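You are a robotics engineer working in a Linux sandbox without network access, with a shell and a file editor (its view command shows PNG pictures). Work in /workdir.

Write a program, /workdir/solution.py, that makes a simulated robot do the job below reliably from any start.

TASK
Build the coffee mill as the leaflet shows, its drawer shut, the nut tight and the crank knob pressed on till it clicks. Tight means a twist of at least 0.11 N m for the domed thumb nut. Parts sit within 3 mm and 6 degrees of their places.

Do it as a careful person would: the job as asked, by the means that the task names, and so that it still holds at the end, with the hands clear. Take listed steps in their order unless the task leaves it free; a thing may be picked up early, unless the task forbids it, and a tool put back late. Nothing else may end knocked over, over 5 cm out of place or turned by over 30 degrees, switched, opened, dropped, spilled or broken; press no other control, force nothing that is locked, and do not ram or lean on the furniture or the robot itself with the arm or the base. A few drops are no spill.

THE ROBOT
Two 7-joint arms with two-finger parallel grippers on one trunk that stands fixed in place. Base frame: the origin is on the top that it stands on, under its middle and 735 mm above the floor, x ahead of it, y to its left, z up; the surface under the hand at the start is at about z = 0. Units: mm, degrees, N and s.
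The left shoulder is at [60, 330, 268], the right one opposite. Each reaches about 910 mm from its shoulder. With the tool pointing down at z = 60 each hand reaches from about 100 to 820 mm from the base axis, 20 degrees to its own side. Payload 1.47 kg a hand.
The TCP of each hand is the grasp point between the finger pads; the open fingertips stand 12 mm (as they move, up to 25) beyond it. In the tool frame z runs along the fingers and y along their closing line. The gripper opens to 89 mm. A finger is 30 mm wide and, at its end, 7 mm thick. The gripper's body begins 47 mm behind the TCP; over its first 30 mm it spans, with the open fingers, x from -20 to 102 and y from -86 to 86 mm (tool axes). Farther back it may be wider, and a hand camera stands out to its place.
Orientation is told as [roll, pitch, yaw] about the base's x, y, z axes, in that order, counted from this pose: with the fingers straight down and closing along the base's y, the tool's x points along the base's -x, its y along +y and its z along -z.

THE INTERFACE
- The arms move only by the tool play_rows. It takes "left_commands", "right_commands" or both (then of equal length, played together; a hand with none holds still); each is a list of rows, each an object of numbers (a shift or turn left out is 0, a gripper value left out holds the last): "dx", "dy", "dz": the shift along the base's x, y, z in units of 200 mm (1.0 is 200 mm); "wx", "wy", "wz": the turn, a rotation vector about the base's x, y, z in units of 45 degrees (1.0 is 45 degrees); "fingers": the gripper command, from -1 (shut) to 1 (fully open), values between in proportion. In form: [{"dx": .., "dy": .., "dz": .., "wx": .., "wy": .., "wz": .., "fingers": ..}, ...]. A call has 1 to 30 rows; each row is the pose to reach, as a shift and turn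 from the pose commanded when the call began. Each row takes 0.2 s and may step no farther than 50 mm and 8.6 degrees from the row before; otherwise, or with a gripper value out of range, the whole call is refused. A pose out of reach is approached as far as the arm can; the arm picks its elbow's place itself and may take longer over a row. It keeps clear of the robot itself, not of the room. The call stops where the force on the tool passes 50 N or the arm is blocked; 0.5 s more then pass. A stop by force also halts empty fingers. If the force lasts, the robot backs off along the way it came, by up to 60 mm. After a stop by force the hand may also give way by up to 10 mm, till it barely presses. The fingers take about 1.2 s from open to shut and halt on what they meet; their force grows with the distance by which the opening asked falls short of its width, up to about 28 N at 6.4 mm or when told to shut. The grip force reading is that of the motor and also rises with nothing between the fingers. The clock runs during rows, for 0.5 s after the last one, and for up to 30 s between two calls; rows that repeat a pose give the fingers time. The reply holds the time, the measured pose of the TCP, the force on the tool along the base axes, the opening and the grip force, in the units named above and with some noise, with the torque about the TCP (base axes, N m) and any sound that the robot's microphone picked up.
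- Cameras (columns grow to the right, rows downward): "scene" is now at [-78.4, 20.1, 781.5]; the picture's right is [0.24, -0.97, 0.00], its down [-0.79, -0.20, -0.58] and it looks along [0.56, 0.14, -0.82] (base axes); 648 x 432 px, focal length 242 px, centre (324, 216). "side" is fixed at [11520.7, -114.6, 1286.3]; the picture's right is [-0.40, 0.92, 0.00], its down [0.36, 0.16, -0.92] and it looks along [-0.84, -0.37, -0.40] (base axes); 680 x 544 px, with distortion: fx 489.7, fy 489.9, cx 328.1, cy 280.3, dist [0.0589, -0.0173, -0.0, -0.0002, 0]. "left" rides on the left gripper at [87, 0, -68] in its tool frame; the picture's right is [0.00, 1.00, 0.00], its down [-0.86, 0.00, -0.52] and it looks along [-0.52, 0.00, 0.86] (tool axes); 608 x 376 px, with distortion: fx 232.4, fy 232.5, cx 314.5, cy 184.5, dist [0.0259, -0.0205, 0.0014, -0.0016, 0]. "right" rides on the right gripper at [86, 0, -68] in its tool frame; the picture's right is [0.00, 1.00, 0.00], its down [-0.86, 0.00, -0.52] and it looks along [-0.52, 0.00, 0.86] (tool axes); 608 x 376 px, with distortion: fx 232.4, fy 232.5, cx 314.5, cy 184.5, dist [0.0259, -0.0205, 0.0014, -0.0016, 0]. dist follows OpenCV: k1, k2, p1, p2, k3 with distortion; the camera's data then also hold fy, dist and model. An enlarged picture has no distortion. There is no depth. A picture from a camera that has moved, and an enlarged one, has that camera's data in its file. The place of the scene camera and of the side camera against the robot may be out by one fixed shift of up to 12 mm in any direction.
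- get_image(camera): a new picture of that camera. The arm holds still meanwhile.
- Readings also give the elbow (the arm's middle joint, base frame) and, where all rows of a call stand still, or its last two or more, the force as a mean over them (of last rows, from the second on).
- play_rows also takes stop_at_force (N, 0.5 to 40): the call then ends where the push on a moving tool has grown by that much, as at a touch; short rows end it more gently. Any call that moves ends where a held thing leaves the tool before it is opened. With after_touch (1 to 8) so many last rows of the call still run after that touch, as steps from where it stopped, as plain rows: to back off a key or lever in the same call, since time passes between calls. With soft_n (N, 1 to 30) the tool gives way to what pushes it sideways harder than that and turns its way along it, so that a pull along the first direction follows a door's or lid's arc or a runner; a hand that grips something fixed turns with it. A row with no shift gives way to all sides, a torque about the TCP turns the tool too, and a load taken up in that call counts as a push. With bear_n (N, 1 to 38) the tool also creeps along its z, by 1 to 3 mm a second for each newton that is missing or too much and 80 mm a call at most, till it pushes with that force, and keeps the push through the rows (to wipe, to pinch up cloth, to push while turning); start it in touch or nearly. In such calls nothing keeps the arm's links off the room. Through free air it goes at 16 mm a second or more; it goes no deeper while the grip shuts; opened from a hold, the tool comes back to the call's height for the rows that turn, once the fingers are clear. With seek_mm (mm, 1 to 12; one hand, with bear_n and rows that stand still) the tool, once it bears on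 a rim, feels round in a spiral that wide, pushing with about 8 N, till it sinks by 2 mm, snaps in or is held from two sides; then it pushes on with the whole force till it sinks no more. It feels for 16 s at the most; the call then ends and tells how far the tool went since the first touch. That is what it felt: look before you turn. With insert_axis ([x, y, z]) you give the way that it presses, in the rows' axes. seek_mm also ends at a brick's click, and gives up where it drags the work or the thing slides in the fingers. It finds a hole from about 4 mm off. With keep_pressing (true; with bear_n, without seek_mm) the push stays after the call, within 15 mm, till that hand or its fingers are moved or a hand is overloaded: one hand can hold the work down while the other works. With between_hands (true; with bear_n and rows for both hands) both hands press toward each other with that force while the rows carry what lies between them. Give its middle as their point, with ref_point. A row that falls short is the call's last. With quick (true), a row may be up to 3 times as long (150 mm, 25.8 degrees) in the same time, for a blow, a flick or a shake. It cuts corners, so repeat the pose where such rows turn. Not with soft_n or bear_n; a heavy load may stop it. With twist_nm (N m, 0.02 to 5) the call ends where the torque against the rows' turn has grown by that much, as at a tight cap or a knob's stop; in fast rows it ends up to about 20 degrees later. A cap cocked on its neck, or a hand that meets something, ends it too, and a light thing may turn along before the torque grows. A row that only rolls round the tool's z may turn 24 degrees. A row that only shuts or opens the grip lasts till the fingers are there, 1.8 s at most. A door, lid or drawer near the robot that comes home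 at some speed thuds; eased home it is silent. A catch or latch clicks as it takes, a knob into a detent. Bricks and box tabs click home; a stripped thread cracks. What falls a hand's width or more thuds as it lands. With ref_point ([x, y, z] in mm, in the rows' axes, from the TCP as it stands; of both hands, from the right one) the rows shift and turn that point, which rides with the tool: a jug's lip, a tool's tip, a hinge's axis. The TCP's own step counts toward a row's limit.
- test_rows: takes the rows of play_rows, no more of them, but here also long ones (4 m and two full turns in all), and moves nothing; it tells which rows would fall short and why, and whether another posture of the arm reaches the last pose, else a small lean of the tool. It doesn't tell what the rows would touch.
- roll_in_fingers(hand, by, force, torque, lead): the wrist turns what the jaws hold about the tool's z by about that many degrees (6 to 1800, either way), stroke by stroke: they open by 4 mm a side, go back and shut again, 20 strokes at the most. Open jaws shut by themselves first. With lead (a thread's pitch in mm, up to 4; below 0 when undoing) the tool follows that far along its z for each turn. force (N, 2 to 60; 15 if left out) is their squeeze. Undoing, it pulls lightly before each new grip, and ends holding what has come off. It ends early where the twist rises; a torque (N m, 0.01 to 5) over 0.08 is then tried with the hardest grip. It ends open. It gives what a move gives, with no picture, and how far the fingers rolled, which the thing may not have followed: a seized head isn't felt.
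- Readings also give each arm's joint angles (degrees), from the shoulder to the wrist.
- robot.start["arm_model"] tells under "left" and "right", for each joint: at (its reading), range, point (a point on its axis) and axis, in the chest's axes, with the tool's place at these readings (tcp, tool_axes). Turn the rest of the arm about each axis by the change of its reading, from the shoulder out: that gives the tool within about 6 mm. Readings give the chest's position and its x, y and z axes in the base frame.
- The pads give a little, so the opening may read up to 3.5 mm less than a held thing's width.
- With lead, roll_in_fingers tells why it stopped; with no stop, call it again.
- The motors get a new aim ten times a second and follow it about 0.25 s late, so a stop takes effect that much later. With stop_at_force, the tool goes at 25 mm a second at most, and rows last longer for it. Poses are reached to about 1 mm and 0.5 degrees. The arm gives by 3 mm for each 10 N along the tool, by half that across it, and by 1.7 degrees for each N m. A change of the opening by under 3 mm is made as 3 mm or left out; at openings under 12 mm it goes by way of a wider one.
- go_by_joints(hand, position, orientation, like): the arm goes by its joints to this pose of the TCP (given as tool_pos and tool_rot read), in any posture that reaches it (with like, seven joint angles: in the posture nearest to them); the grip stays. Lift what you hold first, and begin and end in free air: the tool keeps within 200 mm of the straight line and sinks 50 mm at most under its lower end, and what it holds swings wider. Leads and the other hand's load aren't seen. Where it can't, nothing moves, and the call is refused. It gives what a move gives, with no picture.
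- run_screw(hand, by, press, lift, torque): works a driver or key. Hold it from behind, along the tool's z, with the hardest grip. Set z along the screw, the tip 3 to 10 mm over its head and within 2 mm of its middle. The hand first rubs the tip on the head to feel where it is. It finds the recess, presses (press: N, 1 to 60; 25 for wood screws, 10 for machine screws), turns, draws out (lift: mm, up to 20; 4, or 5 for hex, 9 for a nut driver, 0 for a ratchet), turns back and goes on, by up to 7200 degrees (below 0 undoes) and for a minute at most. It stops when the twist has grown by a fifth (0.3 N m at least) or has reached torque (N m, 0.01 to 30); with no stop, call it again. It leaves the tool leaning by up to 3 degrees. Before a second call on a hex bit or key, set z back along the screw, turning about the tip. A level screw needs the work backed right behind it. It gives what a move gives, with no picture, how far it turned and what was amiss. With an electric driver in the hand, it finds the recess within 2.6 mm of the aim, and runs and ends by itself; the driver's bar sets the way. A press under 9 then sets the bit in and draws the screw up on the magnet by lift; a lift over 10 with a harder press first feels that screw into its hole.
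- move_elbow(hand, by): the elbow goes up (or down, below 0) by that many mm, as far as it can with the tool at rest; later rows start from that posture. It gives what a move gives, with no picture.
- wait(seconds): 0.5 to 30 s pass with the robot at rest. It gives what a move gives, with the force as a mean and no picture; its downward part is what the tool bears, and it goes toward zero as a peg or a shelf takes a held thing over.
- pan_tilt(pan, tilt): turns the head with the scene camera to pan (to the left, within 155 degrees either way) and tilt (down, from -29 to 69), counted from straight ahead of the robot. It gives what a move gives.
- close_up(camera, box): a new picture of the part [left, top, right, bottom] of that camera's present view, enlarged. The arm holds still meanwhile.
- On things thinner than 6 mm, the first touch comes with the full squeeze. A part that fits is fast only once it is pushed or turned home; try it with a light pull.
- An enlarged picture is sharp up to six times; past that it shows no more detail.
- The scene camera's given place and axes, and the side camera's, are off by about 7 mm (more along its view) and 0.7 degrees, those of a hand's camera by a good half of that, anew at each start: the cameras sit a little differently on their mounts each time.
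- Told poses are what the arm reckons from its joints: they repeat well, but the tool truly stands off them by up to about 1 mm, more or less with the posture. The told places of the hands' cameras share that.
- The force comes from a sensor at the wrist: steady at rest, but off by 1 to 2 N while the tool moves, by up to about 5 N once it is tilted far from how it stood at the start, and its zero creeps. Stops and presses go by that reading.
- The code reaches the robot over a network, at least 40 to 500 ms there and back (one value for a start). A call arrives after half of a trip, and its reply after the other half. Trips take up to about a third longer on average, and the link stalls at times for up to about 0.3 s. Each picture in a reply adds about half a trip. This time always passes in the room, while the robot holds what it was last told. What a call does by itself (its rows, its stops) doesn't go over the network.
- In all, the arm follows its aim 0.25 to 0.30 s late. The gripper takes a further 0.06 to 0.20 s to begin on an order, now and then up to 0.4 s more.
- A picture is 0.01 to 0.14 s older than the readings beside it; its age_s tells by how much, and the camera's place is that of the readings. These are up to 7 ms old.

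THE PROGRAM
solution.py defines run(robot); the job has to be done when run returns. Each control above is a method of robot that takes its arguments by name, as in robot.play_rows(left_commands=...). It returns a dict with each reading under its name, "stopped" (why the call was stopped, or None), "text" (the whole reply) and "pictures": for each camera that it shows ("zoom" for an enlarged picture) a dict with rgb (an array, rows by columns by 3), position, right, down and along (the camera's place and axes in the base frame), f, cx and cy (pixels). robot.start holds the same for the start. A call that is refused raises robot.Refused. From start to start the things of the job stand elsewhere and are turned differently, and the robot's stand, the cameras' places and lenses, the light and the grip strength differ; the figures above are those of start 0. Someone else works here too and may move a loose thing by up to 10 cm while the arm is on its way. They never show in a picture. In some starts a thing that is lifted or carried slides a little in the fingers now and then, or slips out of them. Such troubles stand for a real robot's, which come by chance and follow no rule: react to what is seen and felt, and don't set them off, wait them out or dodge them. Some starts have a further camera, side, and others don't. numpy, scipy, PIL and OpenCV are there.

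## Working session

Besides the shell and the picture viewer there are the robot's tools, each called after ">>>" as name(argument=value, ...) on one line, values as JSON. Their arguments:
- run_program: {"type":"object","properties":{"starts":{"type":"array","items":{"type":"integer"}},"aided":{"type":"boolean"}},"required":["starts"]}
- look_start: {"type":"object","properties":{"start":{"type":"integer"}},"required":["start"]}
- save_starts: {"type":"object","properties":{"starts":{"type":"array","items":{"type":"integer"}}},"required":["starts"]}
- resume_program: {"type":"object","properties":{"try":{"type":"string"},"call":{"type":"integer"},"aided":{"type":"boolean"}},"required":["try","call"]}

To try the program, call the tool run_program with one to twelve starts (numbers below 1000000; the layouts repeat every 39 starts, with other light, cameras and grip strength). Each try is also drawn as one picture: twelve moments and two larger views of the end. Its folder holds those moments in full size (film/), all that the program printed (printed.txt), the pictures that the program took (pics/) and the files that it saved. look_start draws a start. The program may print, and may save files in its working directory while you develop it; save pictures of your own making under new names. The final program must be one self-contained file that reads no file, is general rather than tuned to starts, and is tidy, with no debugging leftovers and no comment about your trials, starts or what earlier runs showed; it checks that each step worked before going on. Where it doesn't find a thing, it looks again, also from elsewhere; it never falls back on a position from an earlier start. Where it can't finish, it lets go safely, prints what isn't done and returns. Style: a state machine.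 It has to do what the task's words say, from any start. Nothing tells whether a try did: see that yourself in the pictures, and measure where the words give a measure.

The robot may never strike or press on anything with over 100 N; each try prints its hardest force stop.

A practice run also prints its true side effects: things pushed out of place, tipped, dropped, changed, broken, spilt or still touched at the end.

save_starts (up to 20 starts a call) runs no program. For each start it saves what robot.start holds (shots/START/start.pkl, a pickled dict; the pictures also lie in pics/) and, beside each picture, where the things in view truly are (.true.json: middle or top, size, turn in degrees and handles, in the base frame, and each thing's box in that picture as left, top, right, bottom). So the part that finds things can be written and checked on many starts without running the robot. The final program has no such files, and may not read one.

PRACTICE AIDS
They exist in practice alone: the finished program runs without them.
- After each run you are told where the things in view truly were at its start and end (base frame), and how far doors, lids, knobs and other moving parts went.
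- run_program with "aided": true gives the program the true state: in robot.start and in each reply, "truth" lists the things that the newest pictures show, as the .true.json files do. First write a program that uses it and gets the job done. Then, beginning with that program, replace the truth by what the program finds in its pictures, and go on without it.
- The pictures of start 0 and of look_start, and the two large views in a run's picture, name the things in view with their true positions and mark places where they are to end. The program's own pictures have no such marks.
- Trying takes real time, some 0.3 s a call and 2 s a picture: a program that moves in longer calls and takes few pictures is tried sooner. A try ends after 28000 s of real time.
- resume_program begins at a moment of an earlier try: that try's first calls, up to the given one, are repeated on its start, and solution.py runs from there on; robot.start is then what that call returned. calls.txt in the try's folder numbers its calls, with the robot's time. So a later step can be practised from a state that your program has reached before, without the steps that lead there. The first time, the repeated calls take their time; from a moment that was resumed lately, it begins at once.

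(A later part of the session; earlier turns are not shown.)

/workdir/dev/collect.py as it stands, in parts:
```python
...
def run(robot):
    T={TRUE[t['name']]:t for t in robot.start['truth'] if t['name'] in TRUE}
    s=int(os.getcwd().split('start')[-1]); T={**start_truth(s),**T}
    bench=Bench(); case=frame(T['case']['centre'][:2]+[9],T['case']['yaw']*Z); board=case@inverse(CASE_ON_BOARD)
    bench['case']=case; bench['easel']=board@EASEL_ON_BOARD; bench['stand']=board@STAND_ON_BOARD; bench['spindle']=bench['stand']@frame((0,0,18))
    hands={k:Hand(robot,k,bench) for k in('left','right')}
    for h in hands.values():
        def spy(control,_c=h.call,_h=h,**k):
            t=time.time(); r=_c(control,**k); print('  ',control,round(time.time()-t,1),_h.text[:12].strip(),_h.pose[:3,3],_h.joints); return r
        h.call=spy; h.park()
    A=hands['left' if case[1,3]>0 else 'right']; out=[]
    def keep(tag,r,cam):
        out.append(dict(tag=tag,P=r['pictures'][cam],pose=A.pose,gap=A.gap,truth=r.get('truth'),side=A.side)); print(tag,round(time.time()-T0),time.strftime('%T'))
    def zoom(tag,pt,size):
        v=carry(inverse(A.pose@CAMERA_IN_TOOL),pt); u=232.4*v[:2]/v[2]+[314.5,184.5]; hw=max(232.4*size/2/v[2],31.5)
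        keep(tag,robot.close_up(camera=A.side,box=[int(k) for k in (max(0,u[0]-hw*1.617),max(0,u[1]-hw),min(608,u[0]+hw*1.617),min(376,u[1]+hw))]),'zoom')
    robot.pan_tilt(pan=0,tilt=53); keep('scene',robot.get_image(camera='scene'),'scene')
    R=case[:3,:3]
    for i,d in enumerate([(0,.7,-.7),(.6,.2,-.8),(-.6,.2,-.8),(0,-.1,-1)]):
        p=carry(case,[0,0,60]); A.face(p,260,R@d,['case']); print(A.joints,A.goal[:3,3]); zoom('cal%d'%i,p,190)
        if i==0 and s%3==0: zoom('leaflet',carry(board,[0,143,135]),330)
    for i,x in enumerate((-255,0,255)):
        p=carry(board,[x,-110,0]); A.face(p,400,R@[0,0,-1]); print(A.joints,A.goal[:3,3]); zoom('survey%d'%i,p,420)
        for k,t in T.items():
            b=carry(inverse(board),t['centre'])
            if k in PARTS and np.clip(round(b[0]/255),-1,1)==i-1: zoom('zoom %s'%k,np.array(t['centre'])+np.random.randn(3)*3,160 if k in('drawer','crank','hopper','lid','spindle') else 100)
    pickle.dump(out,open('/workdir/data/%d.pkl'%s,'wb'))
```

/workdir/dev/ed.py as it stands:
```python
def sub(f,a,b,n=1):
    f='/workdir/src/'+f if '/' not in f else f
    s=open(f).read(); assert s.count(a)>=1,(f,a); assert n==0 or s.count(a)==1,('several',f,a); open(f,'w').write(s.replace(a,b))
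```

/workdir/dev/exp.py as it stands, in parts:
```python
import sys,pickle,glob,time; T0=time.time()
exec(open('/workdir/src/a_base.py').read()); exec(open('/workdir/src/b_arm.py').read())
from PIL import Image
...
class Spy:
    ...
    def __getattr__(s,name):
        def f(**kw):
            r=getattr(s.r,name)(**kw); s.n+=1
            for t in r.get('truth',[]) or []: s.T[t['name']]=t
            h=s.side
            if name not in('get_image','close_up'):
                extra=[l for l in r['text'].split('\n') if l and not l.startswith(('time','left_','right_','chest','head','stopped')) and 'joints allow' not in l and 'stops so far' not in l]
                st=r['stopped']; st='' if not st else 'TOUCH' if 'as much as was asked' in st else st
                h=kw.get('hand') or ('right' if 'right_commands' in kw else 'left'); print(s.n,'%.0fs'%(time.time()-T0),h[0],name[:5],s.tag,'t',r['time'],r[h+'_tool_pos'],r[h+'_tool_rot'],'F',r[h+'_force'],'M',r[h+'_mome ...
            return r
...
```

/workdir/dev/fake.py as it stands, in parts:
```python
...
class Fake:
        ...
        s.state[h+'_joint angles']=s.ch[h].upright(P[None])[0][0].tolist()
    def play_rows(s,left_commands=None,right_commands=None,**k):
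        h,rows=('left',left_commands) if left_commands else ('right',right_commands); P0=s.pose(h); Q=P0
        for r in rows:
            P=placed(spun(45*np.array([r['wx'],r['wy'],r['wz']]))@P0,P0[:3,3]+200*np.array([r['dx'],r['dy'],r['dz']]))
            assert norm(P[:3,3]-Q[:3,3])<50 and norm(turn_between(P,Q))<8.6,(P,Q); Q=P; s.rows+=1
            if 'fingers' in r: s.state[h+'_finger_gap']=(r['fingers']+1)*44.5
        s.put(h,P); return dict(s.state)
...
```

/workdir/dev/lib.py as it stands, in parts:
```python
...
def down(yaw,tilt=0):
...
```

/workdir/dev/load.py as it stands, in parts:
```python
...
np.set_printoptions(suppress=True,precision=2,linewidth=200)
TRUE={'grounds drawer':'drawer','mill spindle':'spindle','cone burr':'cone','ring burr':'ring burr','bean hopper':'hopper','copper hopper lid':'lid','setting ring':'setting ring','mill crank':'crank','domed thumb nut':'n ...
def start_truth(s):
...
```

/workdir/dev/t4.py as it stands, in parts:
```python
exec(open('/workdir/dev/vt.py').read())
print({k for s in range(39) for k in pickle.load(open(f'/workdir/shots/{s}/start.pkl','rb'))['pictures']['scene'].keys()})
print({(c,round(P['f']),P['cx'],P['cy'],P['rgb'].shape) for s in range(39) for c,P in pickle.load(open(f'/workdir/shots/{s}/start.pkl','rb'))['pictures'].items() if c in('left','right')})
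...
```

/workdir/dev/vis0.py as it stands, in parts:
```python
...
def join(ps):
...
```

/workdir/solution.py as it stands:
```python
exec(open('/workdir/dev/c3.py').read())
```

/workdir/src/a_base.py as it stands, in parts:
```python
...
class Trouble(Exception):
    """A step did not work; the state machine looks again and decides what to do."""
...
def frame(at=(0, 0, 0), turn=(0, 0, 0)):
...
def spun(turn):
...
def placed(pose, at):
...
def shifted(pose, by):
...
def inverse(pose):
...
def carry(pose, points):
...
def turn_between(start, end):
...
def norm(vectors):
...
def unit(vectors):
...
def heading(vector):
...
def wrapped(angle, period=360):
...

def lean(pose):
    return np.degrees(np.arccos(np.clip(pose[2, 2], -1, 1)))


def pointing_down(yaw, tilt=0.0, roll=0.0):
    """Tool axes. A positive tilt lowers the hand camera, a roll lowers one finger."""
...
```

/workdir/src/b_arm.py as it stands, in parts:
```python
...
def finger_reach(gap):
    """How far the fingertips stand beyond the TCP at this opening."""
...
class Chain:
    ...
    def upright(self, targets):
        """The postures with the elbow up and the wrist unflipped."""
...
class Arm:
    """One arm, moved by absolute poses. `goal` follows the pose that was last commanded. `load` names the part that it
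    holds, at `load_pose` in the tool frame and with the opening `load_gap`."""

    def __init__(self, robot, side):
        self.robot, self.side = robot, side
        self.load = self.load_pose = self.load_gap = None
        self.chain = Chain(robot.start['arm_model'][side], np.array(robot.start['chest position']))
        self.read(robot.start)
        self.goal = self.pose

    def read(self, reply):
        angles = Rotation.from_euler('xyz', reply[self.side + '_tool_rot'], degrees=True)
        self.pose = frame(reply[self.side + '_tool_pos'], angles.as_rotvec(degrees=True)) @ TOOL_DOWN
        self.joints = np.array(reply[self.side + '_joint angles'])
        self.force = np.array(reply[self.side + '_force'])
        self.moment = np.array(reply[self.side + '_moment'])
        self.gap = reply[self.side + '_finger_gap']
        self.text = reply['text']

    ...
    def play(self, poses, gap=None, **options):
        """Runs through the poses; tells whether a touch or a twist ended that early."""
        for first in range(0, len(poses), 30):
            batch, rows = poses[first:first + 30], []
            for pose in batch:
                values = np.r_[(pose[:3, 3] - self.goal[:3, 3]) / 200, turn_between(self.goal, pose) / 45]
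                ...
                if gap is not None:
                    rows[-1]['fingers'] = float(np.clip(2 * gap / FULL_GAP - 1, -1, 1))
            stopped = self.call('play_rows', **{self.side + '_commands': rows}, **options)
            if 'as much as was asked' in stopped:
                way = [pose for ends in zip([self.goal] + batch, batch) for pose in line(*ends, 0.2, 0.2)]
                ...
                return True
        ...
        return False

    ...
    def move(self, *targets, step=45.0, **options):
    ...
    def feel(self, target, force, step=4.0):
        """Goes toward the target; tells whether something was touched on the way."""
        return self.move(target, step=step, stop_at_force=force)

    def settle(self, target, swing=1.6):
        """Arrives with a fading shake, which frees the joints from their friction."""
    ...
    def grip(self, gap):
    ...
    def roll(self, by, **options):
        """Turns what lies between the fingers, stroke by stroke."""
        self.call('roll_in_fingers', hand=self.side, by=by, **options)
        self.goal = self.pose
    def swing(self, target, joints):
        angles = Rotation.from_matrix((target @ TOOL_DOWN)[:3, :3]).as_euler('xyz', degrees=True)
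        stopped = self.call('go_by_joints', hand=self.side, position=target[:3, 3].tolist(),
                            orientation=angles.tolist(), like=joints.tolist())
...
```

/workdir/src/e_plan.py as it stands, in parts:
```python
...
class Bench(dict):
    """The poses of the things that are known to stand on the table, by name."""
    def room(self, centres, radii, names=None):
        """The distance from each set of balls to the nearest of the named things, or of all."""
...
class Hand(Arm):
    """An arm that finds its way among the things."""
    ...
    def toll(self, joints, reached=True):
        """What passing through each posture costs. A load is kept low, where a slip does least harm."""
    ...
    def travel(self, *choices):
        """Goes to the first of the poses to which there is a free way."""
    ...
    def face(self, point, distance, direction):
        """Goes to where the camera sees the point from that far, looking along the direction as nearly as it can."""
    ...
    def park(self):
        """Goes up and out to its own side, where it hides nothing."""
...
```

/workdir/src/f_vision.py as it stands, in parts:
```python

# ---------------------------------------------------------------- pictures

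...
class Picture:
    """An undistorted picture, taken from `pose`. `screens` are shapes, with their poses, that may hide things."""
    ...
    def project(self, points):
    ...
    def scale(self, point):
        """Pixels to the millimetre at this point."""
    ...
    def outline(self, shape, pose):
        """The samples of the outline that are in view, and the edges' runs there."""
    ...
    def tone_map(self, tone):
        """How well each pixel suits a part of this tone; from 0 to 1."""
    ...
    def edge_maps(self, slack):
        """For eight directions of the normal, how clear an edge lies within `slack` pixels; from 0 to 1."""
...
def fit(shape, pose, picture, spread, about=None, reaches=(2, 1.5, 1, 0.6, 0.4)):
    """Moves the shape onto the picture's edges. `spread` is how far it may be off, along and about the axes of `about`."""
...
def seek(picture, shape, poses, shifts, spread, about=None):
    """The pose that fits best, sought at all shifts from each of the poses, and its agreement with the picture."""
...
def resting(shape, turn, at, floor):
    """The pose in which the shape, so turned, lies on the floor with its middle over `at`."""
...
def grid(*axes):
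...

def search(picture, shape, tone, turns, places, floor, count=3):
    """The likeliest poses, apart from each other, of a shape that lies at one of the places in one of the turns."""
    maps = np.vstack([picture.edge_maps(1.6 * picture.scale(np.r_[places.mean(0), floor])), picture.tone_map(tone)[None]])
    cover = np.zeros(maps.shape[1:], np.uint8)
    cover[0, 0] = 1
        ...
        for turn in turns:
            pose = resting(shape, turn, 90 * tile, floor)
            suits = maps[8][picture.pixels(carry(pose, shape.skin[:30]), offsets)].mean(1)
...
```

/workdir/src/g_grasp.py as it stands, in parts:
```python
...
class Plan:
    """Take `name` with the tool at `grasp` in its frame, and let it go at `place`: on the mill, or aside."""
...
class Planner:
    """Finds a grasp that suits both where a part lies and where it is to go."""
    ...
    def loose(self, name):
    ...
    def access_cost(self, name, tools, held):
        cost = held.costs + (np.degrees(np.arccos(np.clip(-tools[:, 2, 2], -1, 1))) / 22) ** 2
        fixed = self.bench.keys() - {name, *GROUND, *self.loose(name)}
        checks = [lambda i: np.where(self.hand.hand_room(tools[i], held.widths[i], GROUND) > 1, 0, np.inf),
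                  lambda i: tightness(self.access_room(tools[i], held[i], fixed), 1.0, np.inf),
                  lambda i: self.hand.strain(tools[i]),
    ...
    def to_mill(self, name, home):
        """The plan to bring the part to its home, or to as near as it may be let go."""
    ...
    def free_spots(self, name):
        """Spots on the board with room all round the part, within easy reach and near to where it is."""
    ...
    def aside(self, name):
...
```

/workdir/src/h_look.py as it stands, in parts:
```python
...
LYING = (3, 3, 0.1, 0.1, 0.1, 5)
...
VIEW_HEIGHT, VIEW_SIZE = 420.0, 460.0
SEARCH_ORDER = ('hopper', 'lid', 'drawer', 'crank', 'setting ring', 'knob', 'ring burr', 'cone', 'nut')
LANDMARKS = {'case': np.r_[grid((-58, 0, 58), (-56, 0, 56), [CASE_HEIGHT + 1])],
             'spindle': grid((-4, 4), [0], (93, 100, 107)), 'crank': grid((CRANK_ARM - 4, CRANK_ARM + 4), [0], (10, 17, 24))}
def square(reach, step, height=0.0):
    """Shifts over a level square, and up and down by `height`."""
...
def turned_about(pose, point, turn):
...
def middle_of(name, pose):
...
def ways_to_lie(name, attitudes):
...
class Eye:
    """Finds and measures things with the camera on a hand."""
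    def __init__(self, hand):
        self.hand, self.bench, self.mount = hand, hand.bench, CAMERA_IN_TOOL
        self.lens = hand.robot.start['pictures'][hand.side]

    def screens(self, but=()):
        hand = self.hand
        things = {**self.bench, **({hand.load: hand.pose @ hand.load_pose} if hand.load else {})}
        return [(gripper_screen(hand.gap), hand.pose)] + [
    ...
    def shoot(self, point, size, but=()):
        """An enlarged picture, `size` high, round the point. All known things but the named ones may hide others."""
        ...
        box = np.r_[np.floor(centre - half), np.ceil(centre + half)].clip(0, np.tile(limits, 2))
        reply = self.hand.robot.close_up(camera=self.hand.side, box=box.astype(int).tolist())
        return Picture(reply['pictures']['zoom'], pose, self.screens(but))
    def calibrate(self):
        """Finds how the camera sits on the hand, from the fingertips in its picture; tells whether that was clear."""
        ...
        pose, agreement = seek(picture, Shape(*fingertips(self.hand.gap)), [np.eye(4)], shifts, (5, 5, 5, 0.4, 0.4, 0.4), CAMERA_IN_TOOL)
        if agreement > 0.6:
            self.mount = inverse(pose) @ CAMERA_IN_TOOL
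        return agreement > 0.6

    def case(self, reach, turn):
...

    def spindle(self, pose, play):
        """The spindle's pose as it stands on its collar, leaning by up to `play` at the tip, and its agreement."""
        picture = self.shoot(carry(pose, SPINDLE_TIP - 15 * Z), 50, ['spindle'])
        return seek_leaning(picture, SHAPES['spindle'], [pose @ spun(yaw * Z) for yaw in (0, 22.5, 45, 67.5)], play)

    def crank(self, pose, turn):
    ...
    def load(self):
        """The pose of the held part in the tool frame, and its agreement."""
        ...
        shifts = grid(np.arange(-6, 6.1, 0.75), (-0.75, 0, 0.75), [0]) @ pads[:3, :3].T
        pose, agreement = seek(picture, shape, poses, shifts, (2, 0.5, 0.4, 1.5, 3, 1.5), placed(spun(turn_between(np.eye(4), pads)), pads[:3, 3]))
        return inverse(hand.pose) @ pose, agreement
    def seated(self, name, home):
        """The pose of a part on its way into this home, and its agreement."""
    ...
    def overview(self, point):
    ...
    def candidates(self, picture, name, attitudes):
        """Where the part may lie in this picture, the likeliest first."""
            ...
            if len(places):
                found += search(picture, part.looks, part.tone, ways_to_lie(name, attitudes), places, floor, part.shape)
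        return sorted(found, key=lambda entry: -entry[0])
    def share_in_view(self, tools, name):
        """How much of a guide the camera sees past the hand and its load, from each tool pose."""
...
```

```bash
cd /workdir; python3 - <<'E'
exec(open('/workdir/dev/ed.py').read())
sub('f_vision.py','''def search(picture, shape, tone, turns, places, floor, count=3):
    """The likeliest poses, apart from each other, of a shape that lies at one of the places in one of the turns."""
    maps = np.vstack([picture.edge_maps(1.6 * picture.scale(np.r_[places.mean(0), floor])), picture.tone_map(tone)[None]])
''','''def search(picture, part, turns, places, floor, count=3):
    """The likeliest poses, apart from each other, of a part that lies at one of the places in one of the turns."""
    shape, slack = part.looks, 1.6 * picture.scale(np.r_[places.mean(0), floor])
    maps = np.vstack([picture.edge_maps(slack), picture.tone_map(part.tone)[None]])
''')
sub('f_vision.py','pose = resting(shape, turn, 90 * tile, floor)','pose = resting(part.shape, turn, 90 * tile, floor)')
sub('h_look.py','search(picture, part.looks, part.tone, ways_to_lie(name, attitudes), places, floor, part.shape)','search(picture, part, ways_to_lie(name, attitudes), places, floor)')
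sub('h_look.py','''    def spindle(self, pose, play):
        """The spindle's pose as it stands on its collar, leaning by up to `play` at the tip, and its agreement."""
        picture = self.shoot(carry(pose, SPINDLE_TIP - 15 * Z), 50, ['spindle'])
        return seek_leaning(picture, SHAPES['spindle'], [pose @ spun(yaw * Z) for yaw in (0, 22.5, 45, 67.5)], play)
''','''    def spindle(self, pose, reach):
        """The pose of the standing spindle, which leans a little and may be turned any way, and its agreement."""
        top = pose @ frame(SPINDLE_TIP - 12 * Z)
        picture = self.shoot(top[:3, 3], 36 + 2 * reach, ['spindle'])
        poses = [pose @ spun(yaw * Z) for yaw in range(0, 90, 15)]
        return seek(picture, SHAPES['spindle'], poses, square(reach, 0.5), (2, 2, 0.05, 1, 1, 10), top)
''')
sub('h_look.py','''placed(spun(turn_between(np.eye(4), pads)), pads[:3, 3]))''','pads)')
sub('h_look.py','(2, 0.5, 0.4, 1.5, 3, 1.5)','(2, 0.5, 0.05, 1.5, 3, 1.5)')
sub('h_look.py',"np.r_[grid((-58, 0, 58), (-56, 0, 56), [CASE_HEIGHT + 1])]","grid((-58, 0, 58), (-56, 0, 56), [CASE_HEIGHT + 1])")
sub('g_grasp.py','''        fixed = self.bench.keys()''','''        view = unit(tools[:, :3, :3] @ (20 * Z - CAMERA_IN_TOOL[:3, 3]))
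        cost += (np.maximum(np.degrees(np.arccos(-view[:, 2])) - 45, 0) / 8) ** 2
        fixed = self.bench.keys()''')
sub('g_grasp.py','np.arccos(-view[:, 2])','np.arccos(np.clip(-view[:, 2], -1, 1))')
sub('a_base.py','''def lean(pose):
    return np.degrees(np.arccos(np.clip(pose[2, 2], -1, 1)))
''','''def from_vertical(direction):
    return np.degrees(np.arccos(np.clip(unit(direction)[..., 2], -1, 1)))
''')
sub('g_grasp.py','''        cost = held.costs + (np.degrees(np.arccos(np.clip(-tools[:, 2, 2], -1, 1))) / 22) ** 2
        view = unit(tools[:, :3, :3] @ (20 * Z - CAMERA_IN_TOOL[:3, 3]))
        cost += (np.maximum(np.degrees(np.arccos(np.clip(-view[:, 2], -1, 1))) - 45, 0) / 8) ** 2
''','''        slant = from_vertical(tools[:, :3, :3] @ (CAMERA_IN_TOOL[:3, 3] - 20 * Z))
        cost = held.costs + (from_vertical(-tools[:, :3, 2]) / 22) ** 2 + (np.maximum(slant - 45, 0) / 8) ** 2
''')
E
cat > src/i_job.py <<'E'


# ---------------------------------------------------------------- the job

class State(Enum):
    FIND_BOARD = auto()
    FIND_CASE = auto()
    SURVEY = auto()
    CHOOSE = auto()
    LOCATE = auto()
    PLAN = auto()
    PICK = auto()
    SET_ASIDE = auto()
    ALIGN = auto()
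    INSERT = auto()
    CHECK = auto()
    SHUT = auto()
    TIGHTEN = auto()
    CLICK = auto()
    AIM = auto()
    RECOVER = auto()
    FINISH = auto()


STEPS = {'put in the drawer': 'drawer', 'shut the drawer': State.SHUT, 'set in the spindle': 'spindle',
         'put on the cone burr': 'cone', 'put on the ring burr': 'ring burr', 'put on the hopper': 'hopper',
         'put on the lid': 'lid', 'put on the setting ring': 'setting ring', 'put on the crank': 'crank',
         'put on the nut': 'nut', 'tighten the nut': State.TIGHTEN, 'put on the knob': 'knob',
         'click the knob home': State.CLICK, 'turn the crank as the leaflet shows': State.AIM,
         'see that the drawer is still shut': State.SHUT}
MOST_TROUBLES = 8
STATIONS = [(x, -120, 0) for x in (-255, 0, 255)]
FAR_STATIONS = [(-330, 60, 0), (330, 60, 0), (-130, -300, 0), (130, -300, 0), (-400, -260, 0), (400, -260, 0)]
PECKS = [(0, 0), (1, 0), (-1, 0), (0, 0.8), (0, -0.8), (2, 0), (-2, 0), (1.2, 1), (-1.2, -1), (1.2, -1), (-1.2, 1), (3, 0), (-3, 0)]
TWIST = 0.17
CLICKED_HEIGHT = 43.7


class Job:
    """The state machine. Each state has a method of its name, which returns the next state."""

    def __init__(self, robot):
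        self.robot, self.bench = robot, Bench(table=np.eye(4))
        self.hands = [Hand(robot, side, self.bench) for side in ('left', 'right')]
        self.hand, self.helper = self.hands
        self.eye = self.planner = self.task = self.part = self.trouble = None
        self.todo, self.troubles = list(STEPS), Counter()
        self.built, self.last_seen, self.exits = {}, {}, {}

    def run(self, state=State.FIND_BOARD):
        while state:
            try:
                state = getattr(self, state.name.lower())()
            except Trouble as trouble:
                self.trouble = trouble
                self.troubles[len(self.todo)] += 1
                print(f'{state.name}: {trouble}')
                if state is State.FINISH:
                    break
                state = State.RECOVER if self.troubles[len(self.todo)] <= MOST_TROUBLES else State.FINISH
        print('Not done: ' + '; '.join(self.todo) if self.todo else 'The coffee mill is built.')

    # ------------------------------------------------------------ what is known

    def place_case(self, pose):
        self.bench.update({name: pose @ on_case for name, on_case in self.built.items()}, case=pose)

    def fix(self, name, pose):
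        """Notes a part as built in."""
        self.bench[name], self.built[name] = pose, inverse(self.bench['case']) @ pose

    def forget(self, name):
        self.last_seen[name] = middle_of(name, self.bench.pop(name))
        self.built.pop(name, None)

    def home(self, name):
        """Where the part belongs. The crank goes on pointing at the robot, where the other hand can hold it."""
        pose = self.bench['case'] @ PARTS[name].seat.pose
        if name == 'crank':
            return placed(spun(180 * Z), pose[:3, 3])
        return self.bench['crank'] @ inverse(PARTS['crank'].seat.pose) @ PARTS[name].seat.pose if name == 'knob' else pose

    def see_case(self):
        """Measures the case from where the hand is; tells whether it was found."""
        pose, agreement = self.eye.case(8, 4)
        if agreement > 0.5:
            self.place_case(pose)
        return agreement > 0.5

    def see_spindle(self):
        pose, agreement = self.eye.spindle(self.home('spindle'), 6.5)
        if agreement > 0.4:
            self.fix('spindle', pose)
        return agreement > 0.4

    def see_crank(self):
        """Measures the crank on the spindle, and moves what rides on it along."""
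        level = placed(spun(heading(self.bench['crank'][:3, 0]) * Z), self.home('crank')[:3, 3])
        for turn in (9, 180):
            pose, agreement = self.eye.crank(level, turn)
            if agreement > 0.5:
                self.turn_crank(pose)
                return
        raise Trouble('the crank is not seen on the spindle')

    def turn_crank(self, pose):
        change = pose @ inverse(self.bench['crank'])
        for name in self.built.keys() & {'crank', 'nut', 'knob'}:
            self.fix(name, change @ self.bench[name])

    def view_mill(self, point, distance=210.0, direction=(0, 0.3, -1)):
        """Looks at this point of the case's frame, along this direction of it."""
        case = self.bench['case']
        self.hand.face(carry(case, point), distance, case[:3, :3] @ direction)
        if not self.see_case():
            raise Trouble('the case is not where it was')

    # ------------------------------------------------------------ moves in tight places

    def reach_in(self, hand, pose, gap, slack=2.0):
        """Goes from the stand-off to the pose, with the fingers open and ready to stop at a touch."""
        self.exits[hand] = pose @ frame(-STAND_OFF * Z)
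        hand.move(self.exits[hand], gap=gap)
        if hand.feel(pose, 5, 5) and norm(hand.pose[:3, 3] - pose[:3, 3]) > slack:
            raise Trouble('the fingers met something on their way in')

    def let_go(self, hand, gap):
        hand.load = None
        hand.grip(gap)
        self.exits[hand] = hand.goal @ frame(-STAND_OFF * Z)
        self.back_out(hand)

    def back_out(self, hand):
        if hand in self.exits:
            hand.move(self.exits.pop(hand), step=25)

    def from_above(self, point, gap, names, turn=0.0):
        """The best upright tool pose with the fingertips at this point, that can also roll on by `turn`."""
        poses = np.array([placed(pointing_down(yaw), point + finger_reach(gap) * Z) for yaw in range(0, 360, 10)])
        joints, _ = self.hand.chain.upright(poses)
        return self.hand.choose(poses, gap + 14, names, np.abs(joints[:, 6] - turn / 2) / 10)

    # ------------------------------------------------------------ states that look

    def find_board(self):
        for hand in self.hands:
            hand.park()
        for pan, tilt in ((0, 53), (20, 48), (-20, 48), (0, 62), (0, 40)):
            self.robot.pan_tilt(pan=pan, tilt=tilt)
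            data = self.robot.get_image(camera='scene')['pictures']['scene']
            pose = np.vstack([np.column_stack([data[key] for key in ('right', 'down', 'along', 'position')]), (0, 0, 0, 1)])
            board, match = find_board(Picture(data, pose))
            if match > 0.3:
                self.bench.update({name: board @ on_board for name, on_board in ON_BOARD.items()})
                self.hand, self.helper = self.hands[::1 if self.bench['case'][1, 3] > 0 else -1]
                self.eye, self.planner = Eye(self.hand), Planner(self.hand, self.built)
                return State.FIND_CASE
        raise Trouble('the board is not in view')

    def find_case(self):
        for direction in ((0, 0.3, -1), (0.5, 0.3, -1), (-0.5, 0.3, -1)):
            case = self.bench['case']
            self.hand.face(carry(case, CASE_HEIGHT * Z), 330, case[:3, :3] @ direction)
            if not self.eye.is_calibrated and not self.eye.calibrate():
                continue
            for reach, turn in ((30, 6), (120, 44)):
                pose, agreement = self.eye.case(reach, turn)
                if agreement > 0.55:
                    self.place_case(pose)
                    return State.CHOOSE if self.last_seen else State.SURVEY
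        raise Trouble('the case was not found')

    def survey(self):
        """Finds all the loose parts, the large ones first. The board is set by the case while that stands in its place."""
        board = self.bench['case'] @ inverse(ON_BOARD['case'])
        if norm((board - self.bench['board'])[:3, 3]) < 30 and norm(turn_between(board, self.bench['board'])) < 5:
            self.bench.update({name: board @ ON_BOARD[name] for name in ON_BOARD if name in FIXTURES or not self.last_seen})
        names = [name for name in SEARCH_ORDER if name not in self.built]
        self.last_seen['case'] = self.bench['case'][:3, 3]
        points = carry(self.bench['board'], STATIONS)
        for name in self.bench.keys() & set(names):
            self.forget(name)
        pictures = [self.eye.overview(point) for point in points]
        for name in names:
            found = [(match, pose, picture) for picture in pictures
                     for match, pose in self.eye.candidates(picture, name, PARTS[name].attitudes[:1])]
            match, pose, picture = max(found, key=lambda entry: entry[0], default=(0, None, None))
            if match > 0.5:
                self.bench[name] = fit(PARTS[name].looks, pose, picture, LYING, reaches=(2, 1.5, 1))
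                for picture in pictures:
                    picture.screens.append((SHAPES[name], self.bench[name]))
        return State.CHOOSE

    def locate(self):
        """Looks for one part, in any attitude: first where it was last seen, then everywhere."""
        name = self.part
        near = self.last_seen.get(name, self.hand.pose[:3, 3]) * (1, 1, 0)
        points = [point for group in (STATIONS, FAR_STATIONS)
                  for point in sorted(carry(self.bench['board'], group), key=lambda point: norm(point - near))]
        for point in [near] * (name in self.last_seen) + points:
            try:
                picture = self.eye.overview(point)
            except Trouble:
                continue
            found = [self.eye.loose(name, pose, 5) for match, pose in
                     self.eye.candidates(picture, name, PARTS[name].attitudes)[:4] if match > 0.4]
            pose, agreement = max(found, key=lambda entry: entry[1], default=(None, 0))
            if agreement > 0.65:
                self.bench[name] = pose
                return State.PLAN
        raise Trouble(f'the {name} was not found')

    # ------------------------------------------------------------ states that move a part

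    def choose(self):
        if not self.todo:
            return State.FINISH
        step = STEPS[self.todo[0]]
        return step if isinstance(step, State) else State.PLAN

    def step_done(self):
        print('Done:', self.todo.pop(0))
        return State.CHOOSE

    def plan(self):
        """Takes the next part to the mill if it can; else it first moves that part, or one that is in the way."""
        self.part = name = STEPS[self.todo[0]]
        if name not in self.bench:
            return State.LOCATE
        self.task, tried = self.planner.to_mill(name, self.home(name)) or self.planner.aside(name), {name}
        while self.task and set(self.task.blockers) - tried:
            blocker = next(other for other in self.task.blockers if other not in tried)
            tried.add(blocker)
            self.task = self.planner.aside(blocker) or self.task
        if not self.task:
            self.forget(name)
            raise Trouble(f'no grasp was found for the {name}')
        self.part = self.task.name
        return State.PICK

    def pick(self):
        hand, task, name = self.hand, self.task, self.part
        planned = self.bench[name] @ task.grasp
        hand.grip(task.opening)
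        hand.travel(planned @ frame(-STAND_OFF * Z))
        pose, agreement = self.eye.loose(name, self.bench[name], 8)
        if agreement < 0.5:
            self.forget(name)
            raise Trouble(f'the {name} is not where it was seen')
        self.bench[name], grasp = pose, pose @ task.grasp
        if norm(grasp[:3, 3] - planned[:3, 3]) > 10 or norm(turn_between(planned, grasp)) > 8:
            raise Trouble(f'the {name} lies otherwise than it seemed')
        self.reach_in(hand, grasp, task.opening)
        hand.settle(grasp, 1.0)
        hand.grip(0)
        if not 0.45 * task.width < hand.gap or abs(hand.gap + 1.5 - task.width) > 4:
            self.forget(name)
            raise Trouble(f'the fingers closed to {hand.gap} mm on the {name}')
        self.forget(name)
        hand.load, hand.load_pose, hand.load_gap = name, inverse(grasp) @ pose, hand.gap
        skin = carry(pose, SHAPES[name].skin)
        heights = np.arange(20, 160, 10)
        self.exits[hand] = shifted(grasp, heights[np.argmax(self.bench.room(skin + heights[:, None, None] * Z, 0.0) > 8)] * Z)
        self.back_out(hand)
        return State.ALIGN if task.is_final else State.SET_ASIDE

    def see_load(self):
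        pose, agreement = self.eye.load()
        if agreement > 0.45:
            self.hand.load_pose = pose

    def set_aside(self):
        hand, place = self.hand, self.task.place
        hand.travel(shifted(place @ inverse(hand.load_pose), 30 * Z))
        self.see_load()
        tool = place @ inverse(hand.load_pose)
        self.exits[hand] = shifted(tool, 30 * Z)
        hand.move(shifted(tool, 15 * Z))
        hand.feel(shifted(tool, -6 * Z), 3, 2)
        self.let_go(hand, self.task.opening)
        self.bench[self.part] = place
        return State.PLAN

    def tool_for(self, height):
        """The tool pose that has the held part this far before its home, in line with its guide."""
        name, seat, home = self.part, PARTS[self.part].seat, self.home(self.part)
        pose = placed(self.task.place, home[:3, 3]) if PARTS[name].is_round else home
        if seat.guide == 'spindle':
            off_axis = (carry(self.bench['spindle'], SPINDLE_TIP - 5 * Z) - home[:3, 3]) * (1, 1, 0)
            share = np.interp(height, (self.task.lift + 8, seat.entry - 18), (0, 1)) if seat.centred else 1
            pose = shifted(pose, share * off_axis)
        if seat.guide == 'crank':
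            pose = shifted(pose, (carry(self.bench['crank'], PIN_TIP) - home[:3, 3]) * (1, 1, 0))
        if name == 'crank':
            pose = pose @ spun(wrapped(heading(self.bench['spindle'][:3, 0]), 90) * Z)
        return shifted(pose, height * self.way_out()) @ inverse(self.hand.load_pose)

    def way_out(self):
        return self.bench['case'][:3, :3] @ PARTS[self.part].seat.back

    def align(self):
        """Measures the held part and its guide from where the camera sees both, and brings the part before the guide."""
        hand, seat = self.hand, PARTS[self.part].seat
        hover = self.tool_for(seat.arrive)
        eye = (hover @ self.eye.mount)[:3, 3]
        forward = unit((hover[:3, 3] - eye) * (1, 1, 0))
        shifts = grid(np.arange(-160, 121, 20), (0, 30, 70, 120)) @ [forward, Z]
        poses = np.array([shifted(hover, shift) for shift in shifts])
        slant = from_vertical(eye + shifts - carry(self.bench[seat.guide], LANDMARKS[seat.guide]).mean(0))
        costs = 150 * (1 - self.eye.share_in_view(poses, seat.guide)) + 0.5 * slant + 0.1 * norm(shifts)
        costs += hand.toll(*hand.chain.upright(poses))
        hand.travel(*poses[np.argsort(costs)[:4]])
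        self.see_load()
        if not self.see_case() or seat.guide == 'spindle' and not self.see_spindle():
            raise Trouble(f'the {seat.guide} is not seen where it was')
        if seat.guide == 'crank':
            self.see_crank()
        hand.travel(self.tool_for(seat.arrive))
        return State.INSERT

    def insert(self):
        """Feels the part into its home; where it catches, it draws back a little and tries to the side."""
        hand, seat, lift, out = self.hand, PARTS[self.part].seat, self.task.lift, self.way_out()
        self.exits[hand] = self.tool_for(seat.arrive)
        across = hand.goal[:3, 1] - (hand.goal[:3, 1] @ out) * out
        sides = np.array([np.cross(unit(across), out), unit(across)])[::-1 if seat.is_level else 1]
        if hand.feel(self.tool_for(seat.entry + 5), 5, 5):
            raise Trouble(f'the {self.part} met something above its place')
        centre, caught_at, pecks = np.zeros(3), seat.entry + 2, list(PECKS)
        while pecks:
            offset = centre + pecks.pop(0) @ sides
            start, end = caught_at + 3, lift if lift else -4
            way = [shifted(self.tool_for(height), offset) for height in np.linspace(start, end, int((start - end) / 2) + 1)]
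            hand.settle(way[0], 0.6 if start < seat.entry else 1.4)
            touched = hand.play(way[1:], stop_at_force=4)
            height = (hand.pose[:3, 3] - self.tool_for(0)[:3, 3]) @ out
            if not touched or height < lift + 2.5:
                break
            hand.move(shifted(hand.goal, 3 * out))
            if height < caught_at - 4:
                centre, pecks = offset, PECKS[1:]
            caught_at = height
        else:
            raise Trouble(f'the {self.part} caught {caught_at:.0f} mm before its place')
        home = shifted(hand.goal @ hand.load_pose, -height * out)
        if self.part == 'crank':
            turn = wrapped(180 - heading(home[:3, 0])) * Z
            hand.move(*(turned_about(hand.goal, home[:3, 3], share * turn) for share in np.linspace(0, 1, 9)[1:]))
            home = turned_about(home, home[:3, 3], turn)
        self.fix(self.part, shifted(home, height * out) if seat.is_level else home)
        self.let_go(hand, self.task.opening)
        return State.CHECK

    def check(self):
        """Sees whether the part sits in its place; if not, it is a loose part again."""
        name, seat = self.part, PARTS[self.part].seat
        allowed = seat.let_go[1] + 8 if seat.is_level else 12 if name == 'knob' else 3.5
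        for direction in (None, (0, 0.8, -1), (0.7, 0.3, -1), (-0.7, 0.3, -1)):
            if direction:
                self.view_mill(seat.pose[:3, 3], 210, direction)
            elif seat.is_level or not self.see_case():
                continue
            home = placed(self.bench[name], self.home(name)[:3, 3]) if name in self.built else self.home(name)
            pose, agreement = self.eye.seated(name, home)
            if agreement > 0.5:
                self.fix(name, pose)
                if (pose[:3, 3] - home[:3, 3]) @ self.way_out() < allowed:
                    return self.step_done()
                del self.built[name]
                raise Trouble(f'the {name} has not gone home')
        if name in self.bench:
            self.forget(name)
        raise Trouble(f'the {name} is not seen on the mill')

    # ------------------------------------------------------------ states that fasten

    def shut(self):
        """Pushes the drawer by its knob with the closed fingers, till a picture shows it home."""
        hand = self.hand
        self.view_mill((0, -70, 60), 230, (0, 0.8, -1))
        home = self.home('drawer')
        pose, agreement = self.eye.seated('drawer', home)
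        if agreement < 0.4:
            raise Trouble('the drawer is not seen in the case')
        self.fix('drawer', pose)
        out = -home[:3, 1]
        stands_out = (pose[:3, 3] - home[:3, 3]) @ out
        if stands_out < 1.8:
            return self.step_done()
        self.troubles[len(self.todo)] += 1
        end = placed(pointing_down(heading(out) + 180), carry(home, DRAWER_KNOB) + 15 * out + (finger_reach(0) - 12) * Z)
        start = shifted(end, (stands_out + 10) * out)
        hand.grip(0)
        hand.travel(start @ frame(-STAND_OFF * Z))
        self.reach_in(hand, start, 0)
        hand.move(shifted(end, min(stands_out, 12) * out), step=4, stop_at_force=4) or hand.feel(shifted(end, -3 * out), 3, 1.5)
        self.fix('drawer', home)
        hand.move(shifted(hand.goal, 12 * out))
        self.let_go(hand, 40)
        return State.SHUT if self.troubles[len(self.todo)] <= MOST_TROUBLES else State.FINISH

    def over_nut(self, turn=0.0):
        """Brings the open fingers round the nut."""
        rest = self.bench.keys() - {'nut'}
        pose = self.from_above(self.bench['nut'][:3, 3] + 4 * Z, 22, rest, turn)
        self.hand.grip(40)
        self.hand.travel(pose @ frame(-STAND_OFF * Z))
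        return pose

    def tighten(self):
        """One hand holds the crank's end as a loose fork, the other rolls the nut down."""
        hand, helper = self.hand, self.helper
        self.view_mill(SPINDLE_TIP + 70 * Z)
        self.see_crank()
        nut = self.over_nut()
        crank = self.bench['crank']
        end = carry(crank, (CRANK_ARM + 2, 0, 0))
        forks = np.array([placed(pointing_down(heading(crank[:3, 0]) + 180 + yaw, tilt), end) @ frame(-8 * Z)
                          for yaw in range(-30, 31, 10) for tilt in (52, 62, 72)])
        self.bench['other hand'] = nut
        fork = helper.choose(forks, 50, None, from_vertical(-forks[:, :3, 2] + 0) * 0 + norm(turn_between(forks[10], forks)) / 6)
        helper.grip(50)
        helper.travel(fork @ frame(-STAND_OFF * Z))
        del self.bench['other hand']
        self.reach_in(helper, fork, 50)
        helper.grip(23)
        self.reach_in(hand, nut, 40)
        for _ in range(6):
            hand.roll(1800, force=15, torque=TWIST, lead=1)
            if 'rose to the torque' in hand.text:
                break
        else:
            raise Trouble('the nut does not get tight')
        self.fix('nut', shifted(self.bench['nut'], (carry(crank, 8 * Z) - self.bench['nut'][:3, 3]) * Z))
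        self.release_crank()
        return self.step_done()

    def release_crank(self):
        self.let_go(self.hand, 40)
        self.let_go(self.helper, 50)
        self.bench['other hand'] = self.hand.pose
        self.helper.park()
        del self.bench['other hand']

    def click(self):
        """Squeezes the knob and the crank's end together, so that the loose case takes no force."""
        hand = self.hand
        middle = carry(self.bench['crank'], PIN_TIP) * (1, 1, 0) + (self.home('crank')[2, 3] + CLICKED_HEIGHT / 2) * Z
        poses = np.array([placed(pointing_down(yaw, 90) @ spun(side * Z), middle) @ frame(-8 * Z)
                          for yaw in range(0, 360, 10) for side in (-90, 90)])
        pose = hand.choose(poses, 80)
        hand.grip(80)
        hand.travel(pose @ frame(-STAND_OFF * Z))
        self.reach_in(hand, pose, 80)
        hand.grip(50)
        hand.grip(0)
        clicked = 'snap' in hand.text or 'click' in hand.text or abs(hand.gap - CLICKED_HEIGHT) < 0.5
        self.let_go(hand, 80)
        if not clicked:
            raise Trouble('the knob did not click')
        return self.step_done()

    def aim(self):
        """Turns the crank by the tight nut till it points along the case's x."""
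        hand = self.hand
        self.view_mill(SPINDLE_TIP + 70 * Z, 250)
        self.see_crank()
        turn = wrapped(heading(self.bench['case'][:3, 0]) - heading(self.bench['crank'][:3, 0]) + 90) - 90
        if abs(turn) < 1.2:
            return self.step_done()
        self.troubles[len(self.todo)] += 1
        nut = self.over_nut(turn)
        self.reach_in(hand, nut, 40)
        hand.grip(0)
        hand.move(*(turned_about(nut, nut[:3, 3], share * turn * Z) for share in (1 / 3, 2 / 3, 1)))
        self.turn_crank(turned_about(self.bench['crank'], nut[:3, 3], turn * Z))
        self.let_go(hand, 40)
        return State.AIM if self.troubles[len(self.todo)] <= MOST_TROUBLES else State.FINISH

    # ------------------------------------------------------------ states that clear up

    def recover(self):
        """Gets the hands free, and goes on from what is known."""
        hand = self.hand
        self.bench.pop('other hand', None)
        if 'case' not in self.bench:
            return State.FIND_BOARD
        if isinstance(self.trouble, Slipped):
            self.last_seen[hand.load], hand.load = hand.pose[:3, 3], None
            hand.grip(self.task.opening)
            self.back_out(hand)
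            near_home = norm((self.last_seen[self.part] - self.home(self.part)[:3, 3])[:2]) < 50
            return State.CHECK if self.task.is_final and near_home else State.LOCATE
        if self.helper in self.exits:
            self.release_crank()
        if not hand.load and hand in self.exits:
            hand.grip(min(hand.gap + 15, FULL_GAP))
        self.back_out(hand)
        if hand.load:
            return State.ALIGN if self.task.is_final else State.SET_ASIDE
        return State.FIND_CASE if 'case' in str(self.trouble) else State.CHOOSE

    def finish(self):
        """Puts down what is still held and takes the hands away."""
        hand = self.hand
        self.back_out(hand)
        if hand.load:
            self.task.place = resting(SHAPES[hand.load], placed(hand.pose @ hand.load_pose, (0, 0, 0)),
                                      self.planner.free_spots(hand.load)[0], BOARD_HEIGHT)
            self.set_aside()
        hand.park()


def run(robot):
    Job(robot).run()
E
python3 - <<'E'
exec(open('/workdir/dev/ed.py').read())
sub('h_look.py','''        self.lens = hand''','''        self.is_calibrated = False
        self.lens = hand''')
sub('h_look.py','''        if agreement > 0.6:
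            self.mount = inverse(pose) @ CAMERA_IN_TOOL
        return agreement > 0.6
''','''        if agreement > 0.6:
            self.mount, self.is_calibrated = inverse(pose) @ CAMERA_IN_TOOL, True
        return self.is_calibrated
''')
sub('i_job.py',"from_vertical(-forks[:, :3, 2] + 0) * 0 + ","")
E
cat > dev/trace.py <<'E'
# dev only: logging, overlays and checkpoints round the real program
import pickle,time,os,sys,traceback,glob
np.set_printoptions(suppress=True,precision=2,linewidth=250)
_T0=time.time(); _LOG=open('log.txt','w',1); _N=[0,0,0.0]; _TRUTH={}; _print=print
_TN={'grounds drawer':'drawer','mill spindle':'spindle','cone burr':'cone','ring burr':'ring burr','bean hopper':'hopper','copper hopper lid':'lid','setting ring':'setting ring','mill crank':'crank','domed thumb nut':'nut','wooden crank knob':'knob','coffee mill leaflet':'easel','inlaid mill case':'case','coffee mill board':'board'}
def log(*a): _LOG.write(' '.join(map(str,a))+'\n')
def print(*a):
    log('##',*a)
    if not str(a[0]).startswith('Done'): _print(*a)
def _r(v,n=1): return '['+' '.join(('%.'+str(n)+'f')%x for x in np.ravel(v))+']'
def _p(P): return _r(P[:3,3])+' y%.1f t%.1f'%(heading(P[:3,0]),from_vertical(P[:3,2]))
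class _Spy:
    def __init__(s,robot,start): s.r,s.Refused,s.start=robot,robot.Refused,start
    def __getattr__(s,name):
        def f(**kw):
            try: r=getattr(s.r,name)(**kw)
            except s.Refused as e: log('   REFUSED',name,e); raise
            finally: _N[0]+=1
            if 'pictures' in r and name in('close_up','get_image'):
                _TRUTH.clear(); _TRUTH.update({_TN.get(t['name'],t['name']):t for t in r.get('truth') or []})
            if name in('play_rows','go_by_joints','roll_in_fingers') or name=='wait' and ('heard' in r['text'] or r['stopped']):
                h=kw.get('hand') or ('right' if 'right_commands' in kw else 'left'); _N[2]=r['time']
                extra=[l for l in r['text'].split('\n') if l and not l.startswith(('time','left_','right_','chest','head pan','stopped')) and 'joints allow' not in l and 'stops so far' not in l]
                st=r['stopped']; st='' if not st else 'TOUCH' if 'as much as was asked' in st else st
                log('    %d %s %s%s%s t%.0f'%(_N[0],h[0],name[:4],len(kw.get(h+'_commands',[])) or '','f' if 'stop_at_force' in kw else '',r['time']),_r(r[h+'_tool_pos']),_r(r[h+'_tool_rot'],0),'F',_r(r[h+'_force']),'g',r[h+'_finger_gap'],st,*extra)
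            return r
        return f
_last={}
def _draw(pic,items,tag):
    im=(255*(pic.rgb/255.)**0.7).astype(np.uint8)
    for sh,pose in items:
        for u in pic.project(pic.outline(sh,pose)[0]): cv2.circle(im,tuple(np.round(u*16).astype(int).tolist()),14,(0,255,255),-1,cv2.LINE_AA,4)
    im=np.ascontiguousarray(im[::-1,::-1,::-1])
    cv2.putText(im,tag,(4,18),0,.6,(0,0,0),3); cv2.putText(im,tag,(4,18),0,.6,(0,255,255),1)
    os.makedirs('v',exist_ok=True); cv2.imwrite('v/%03d.jpg'%_N[1],im)
_shoot=Eye.shoot
def _shoot2(self,*a,**k):
    p=_shoot(self,*a,**k); _N[1]+=1; _last['pic']=p; h=self.hand
    _last['ctx']=dict(rgb=p.rgb.astype(np.uint8),f=p.focal,cx=p.centre[0]+.5,cy=p.centre[1]+.5,tool=h.pose,gap=h.gap,mount=self.mount,bench=dict(self.bench),load=h.load,load_pose=h.load_pose,load_gap=h.load_gap,truth=dict(_TRUTH),side=h.side)
    os.makedirs('k',exist_ok=True); pickle.dump(_last['ctx'],open('k/%03d.pkl'%_N[1],'wb')); return p
Eye.shoot=_shoot2
def _watch(method,name_of,shape_of=None):
    f=getattr(Eye,method)
    def g(self,*a,**k):
        t=time.process_time(); before=self.hand.load_pose; out=f(self,*a,**k); pose,agr=out[:2]; name=name_of(self,a)
        world=self.hand.pose@pose if method=='load' else pose; o=''
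        if method=='load': d=pose@inverse(before); o='moved %s %s'%(_r(carry(d,(0,0,20))-(0,0,20)),_r(turn_between(np.eye(4),d)))
        if name in _TRUTH: T=_TRUTH[name]; o+=' | err %s true y%s t%s'%(_r(middle_of(name,world)-T['centre']),T['yaw'],T['tilt'])
        log('  P%d %s %s %.2f'%(_N[1],method,name,agr),_p(world),o,'%.1fs'%(time.process_time()-t))
        _draw(_last['pic'],[(shape_of or (PARTS[name].looks if method=='loose' else SHAPES[name]),world)],'%d %s %s %.2f'%(_N[1],method,name,agr))
        pickle.dump(dict(_last['ctx'],method=method,name=name,args=a,out=out),open('k/%03d.pkl'%_N[1],'wb')); return out
    setattr(Eye,method,g)
_watch('case',lambda s,a:'case',CASE_TOP); _watch('spindle',lambda s,a:'spindle'); _watch('crank',lambda s,a:'crank')
_watch('load',lambda s,a:s.hand.load); _watch('seated',lambda s,a:a[0]); _watch('loose',lambda s,a:a[0])
_cand=Eye.candidates
def _cand2(self,picture,name,*a):
    out=_cand(self,picture,name,*a)
    if len(a[0])>1: log('  P%d candidates'%_N[1],name,*['%.2f %s t%.0f'%(m,_r(middle_of(name,p),0),from_vertical(p[:3,2])) for m,p in out[:4]],'true',_TRUTH.get(name,{}).get('centre'),_TRUTH.get(name,{}).get('tilt')); _draw(picture,[(SHAPES[name],p) for m,p in out[:4]],'%d candidates %s'%(_N[1],name))
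    return out
Eye.candidates=_cand2
def _state(st):
    f=getattr(Job,st.name.lower())
    def g(self):
        os.makedirs('c',exist_ok=True)
        class P(pickle.Pickler):
            def persistent_id(s,o): return 'robot' if o is self.robot else None
        try:
            snap=dict(state=st.name,bench=dict(self.bench),built=self.built,last_seen=self.last_seen,todo=self.todo,troubles=dict(self.troubles),part=self.part,task=self.task and vars(self.task),side=self.hand.side,mount=self.eye and self.eye.is_calibrated and self.eye.mount,hands={h.side:{k:v for k,v in vars(h).items() if k in('goal','load','load_pose','load_gap')} for h in self.hands},exits={h.side:p for h,p in self.exits.items()},pics=_N[1])
            pickle.dump(snap,open('c/%04d_%s.pkl'%(_N[0],st.name),'wb'))
        except Exception as e: log('no checkpoint',e)
        log('%s %s call %d t%.0f real %.0f cpu %.0f'%(st.name,self.part,_N[0],_N[2],time.time()-_T0,time.process_time()))
        out=f(self)
        if st is State.PLAN and out is State.PICK:
            t=self.task; G=self.bench[t.name]@t.grasp; Q=t.place@t.grasp
            log('  plan',t.name,'final' if t.is_final else 'aside','tilt %.0f>%.0f'%tuple(np.degrees(np.arctan2(-P[2,0],-P[2,2])) for P in(G,Q)),'lift',t.lift,'w',t.width,t.opening,t.blockers,'at',_r(G[:3,3],0),'to',_r(Q[:3,3],0))
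        if st is State.SURVEY: log('  survey',*['%s %s'%(n,_r(middle_of(n,self.bench[n])[:2],0)) for n in PARTS if n in self.bench])
        return out
    setattr(Job,st.name.lower(),g)
for _s in State: _state(_s)
def run(robot):
    start=dict(robot.start); s=int(os.getcwd().split('start')[-1]); state=State.FIND_BOARD; ck=None
    if 'arm_model' not in start or os.path.exists('/workdir/dev/resume.txt') and start['time']>0:
        ck=open('/workdir/dev/resume.txt').read().strip(); d=pickle.load(open(f'/workdir/shots/{s%39}/start.pkl','rb'))
        first=os.path.join(os.path.dirname(os.path.dirname(ck)),'start.pkl')
        d=pickle.load(open(first,'rb')); start={**d,**robot.wait(seconds=0.5),'pictures':d['pictures']}; _N[0]=int(os.path.basename(ck)[:4])+1
    pickle.dump(start,open('start.pkl','wb'))
    job=Job(_Spy(robot,start))
    if ck:
        c=pickle.load(open(ck,'rb')); state=State[c['state']]; job.bench.update(c['bench']); job.built.update(c['built']); job.last_seen=c['last_seen']; job.todo=c['todo']; job.part=c['part']
        job.task=c['task'] and Plan(**c['task']); H={h.side:h for h in job.hands}; job.hand,job.helper=sorted(job.hands,key=lambda h:h.side!=c['side'])
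        for k,v in c['hands'].items(): vars(H[k]).update(v)
        job.exits={H[k]:v for k,v in c['exits'].items()}; job.eye=Eye(job.hand); job.planner=Planner(job.hand,job.built)
        if c['mount'] is not False and c['mount'] is not None: job.eye.mount=c['mount']; job.eye.is_calibrated=True
    if os.path.exists('/workdir/dev/until.txt'):
        n=int(open('/workdir/dev/until.txt').read()); del job.todo[max(0,n-len(STEPS)+len(job.todo)):]
    try: job.run(state)
    except Exception: log(traceback.format_exc()); _print(traceback.format_exc()[-600:])
    log('END t%.0f real %.0f cpu %.0f'%(_N[2],time.time()-_T0,time.process_time()))
E
cat > dev/build.sh <<'E'
#!/bin/bash
cd /workdir; cat src/*.py > solution.py
[ "$1" = clean ] || cat dev/trace.py >> solution.py
python3 -m py_compile solution.py && python3 -m pyflakes solution.py 2>/dev/null | head; wc -l solution.py
E
chmod +x dev/build.sh; dev/build.sh; cat runs/023_start0/calls.txt | head -5; cat runs/028_start1/calls.txt | head -12
```

```text
1819 solution.py
1 3.0 s play_rows
2 7.3 s go_by_joints
3 10.0 s play_rows
4 12.0 s play_rows
5 14.3 s play_rows
1 1.1 s play_rows
2 5.0 s go_by_joints
3 6.2 s play_rows
4 9.9 s go_by_joints
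5 12.4 s go_by_joints
6 13.7 s wait
7 13.9 s close_up
8 15.7 s play_rows
9 16.9 s wait
10 17.2 s close_up
11 18.9 s play_rows
12 20.1 s wait
```

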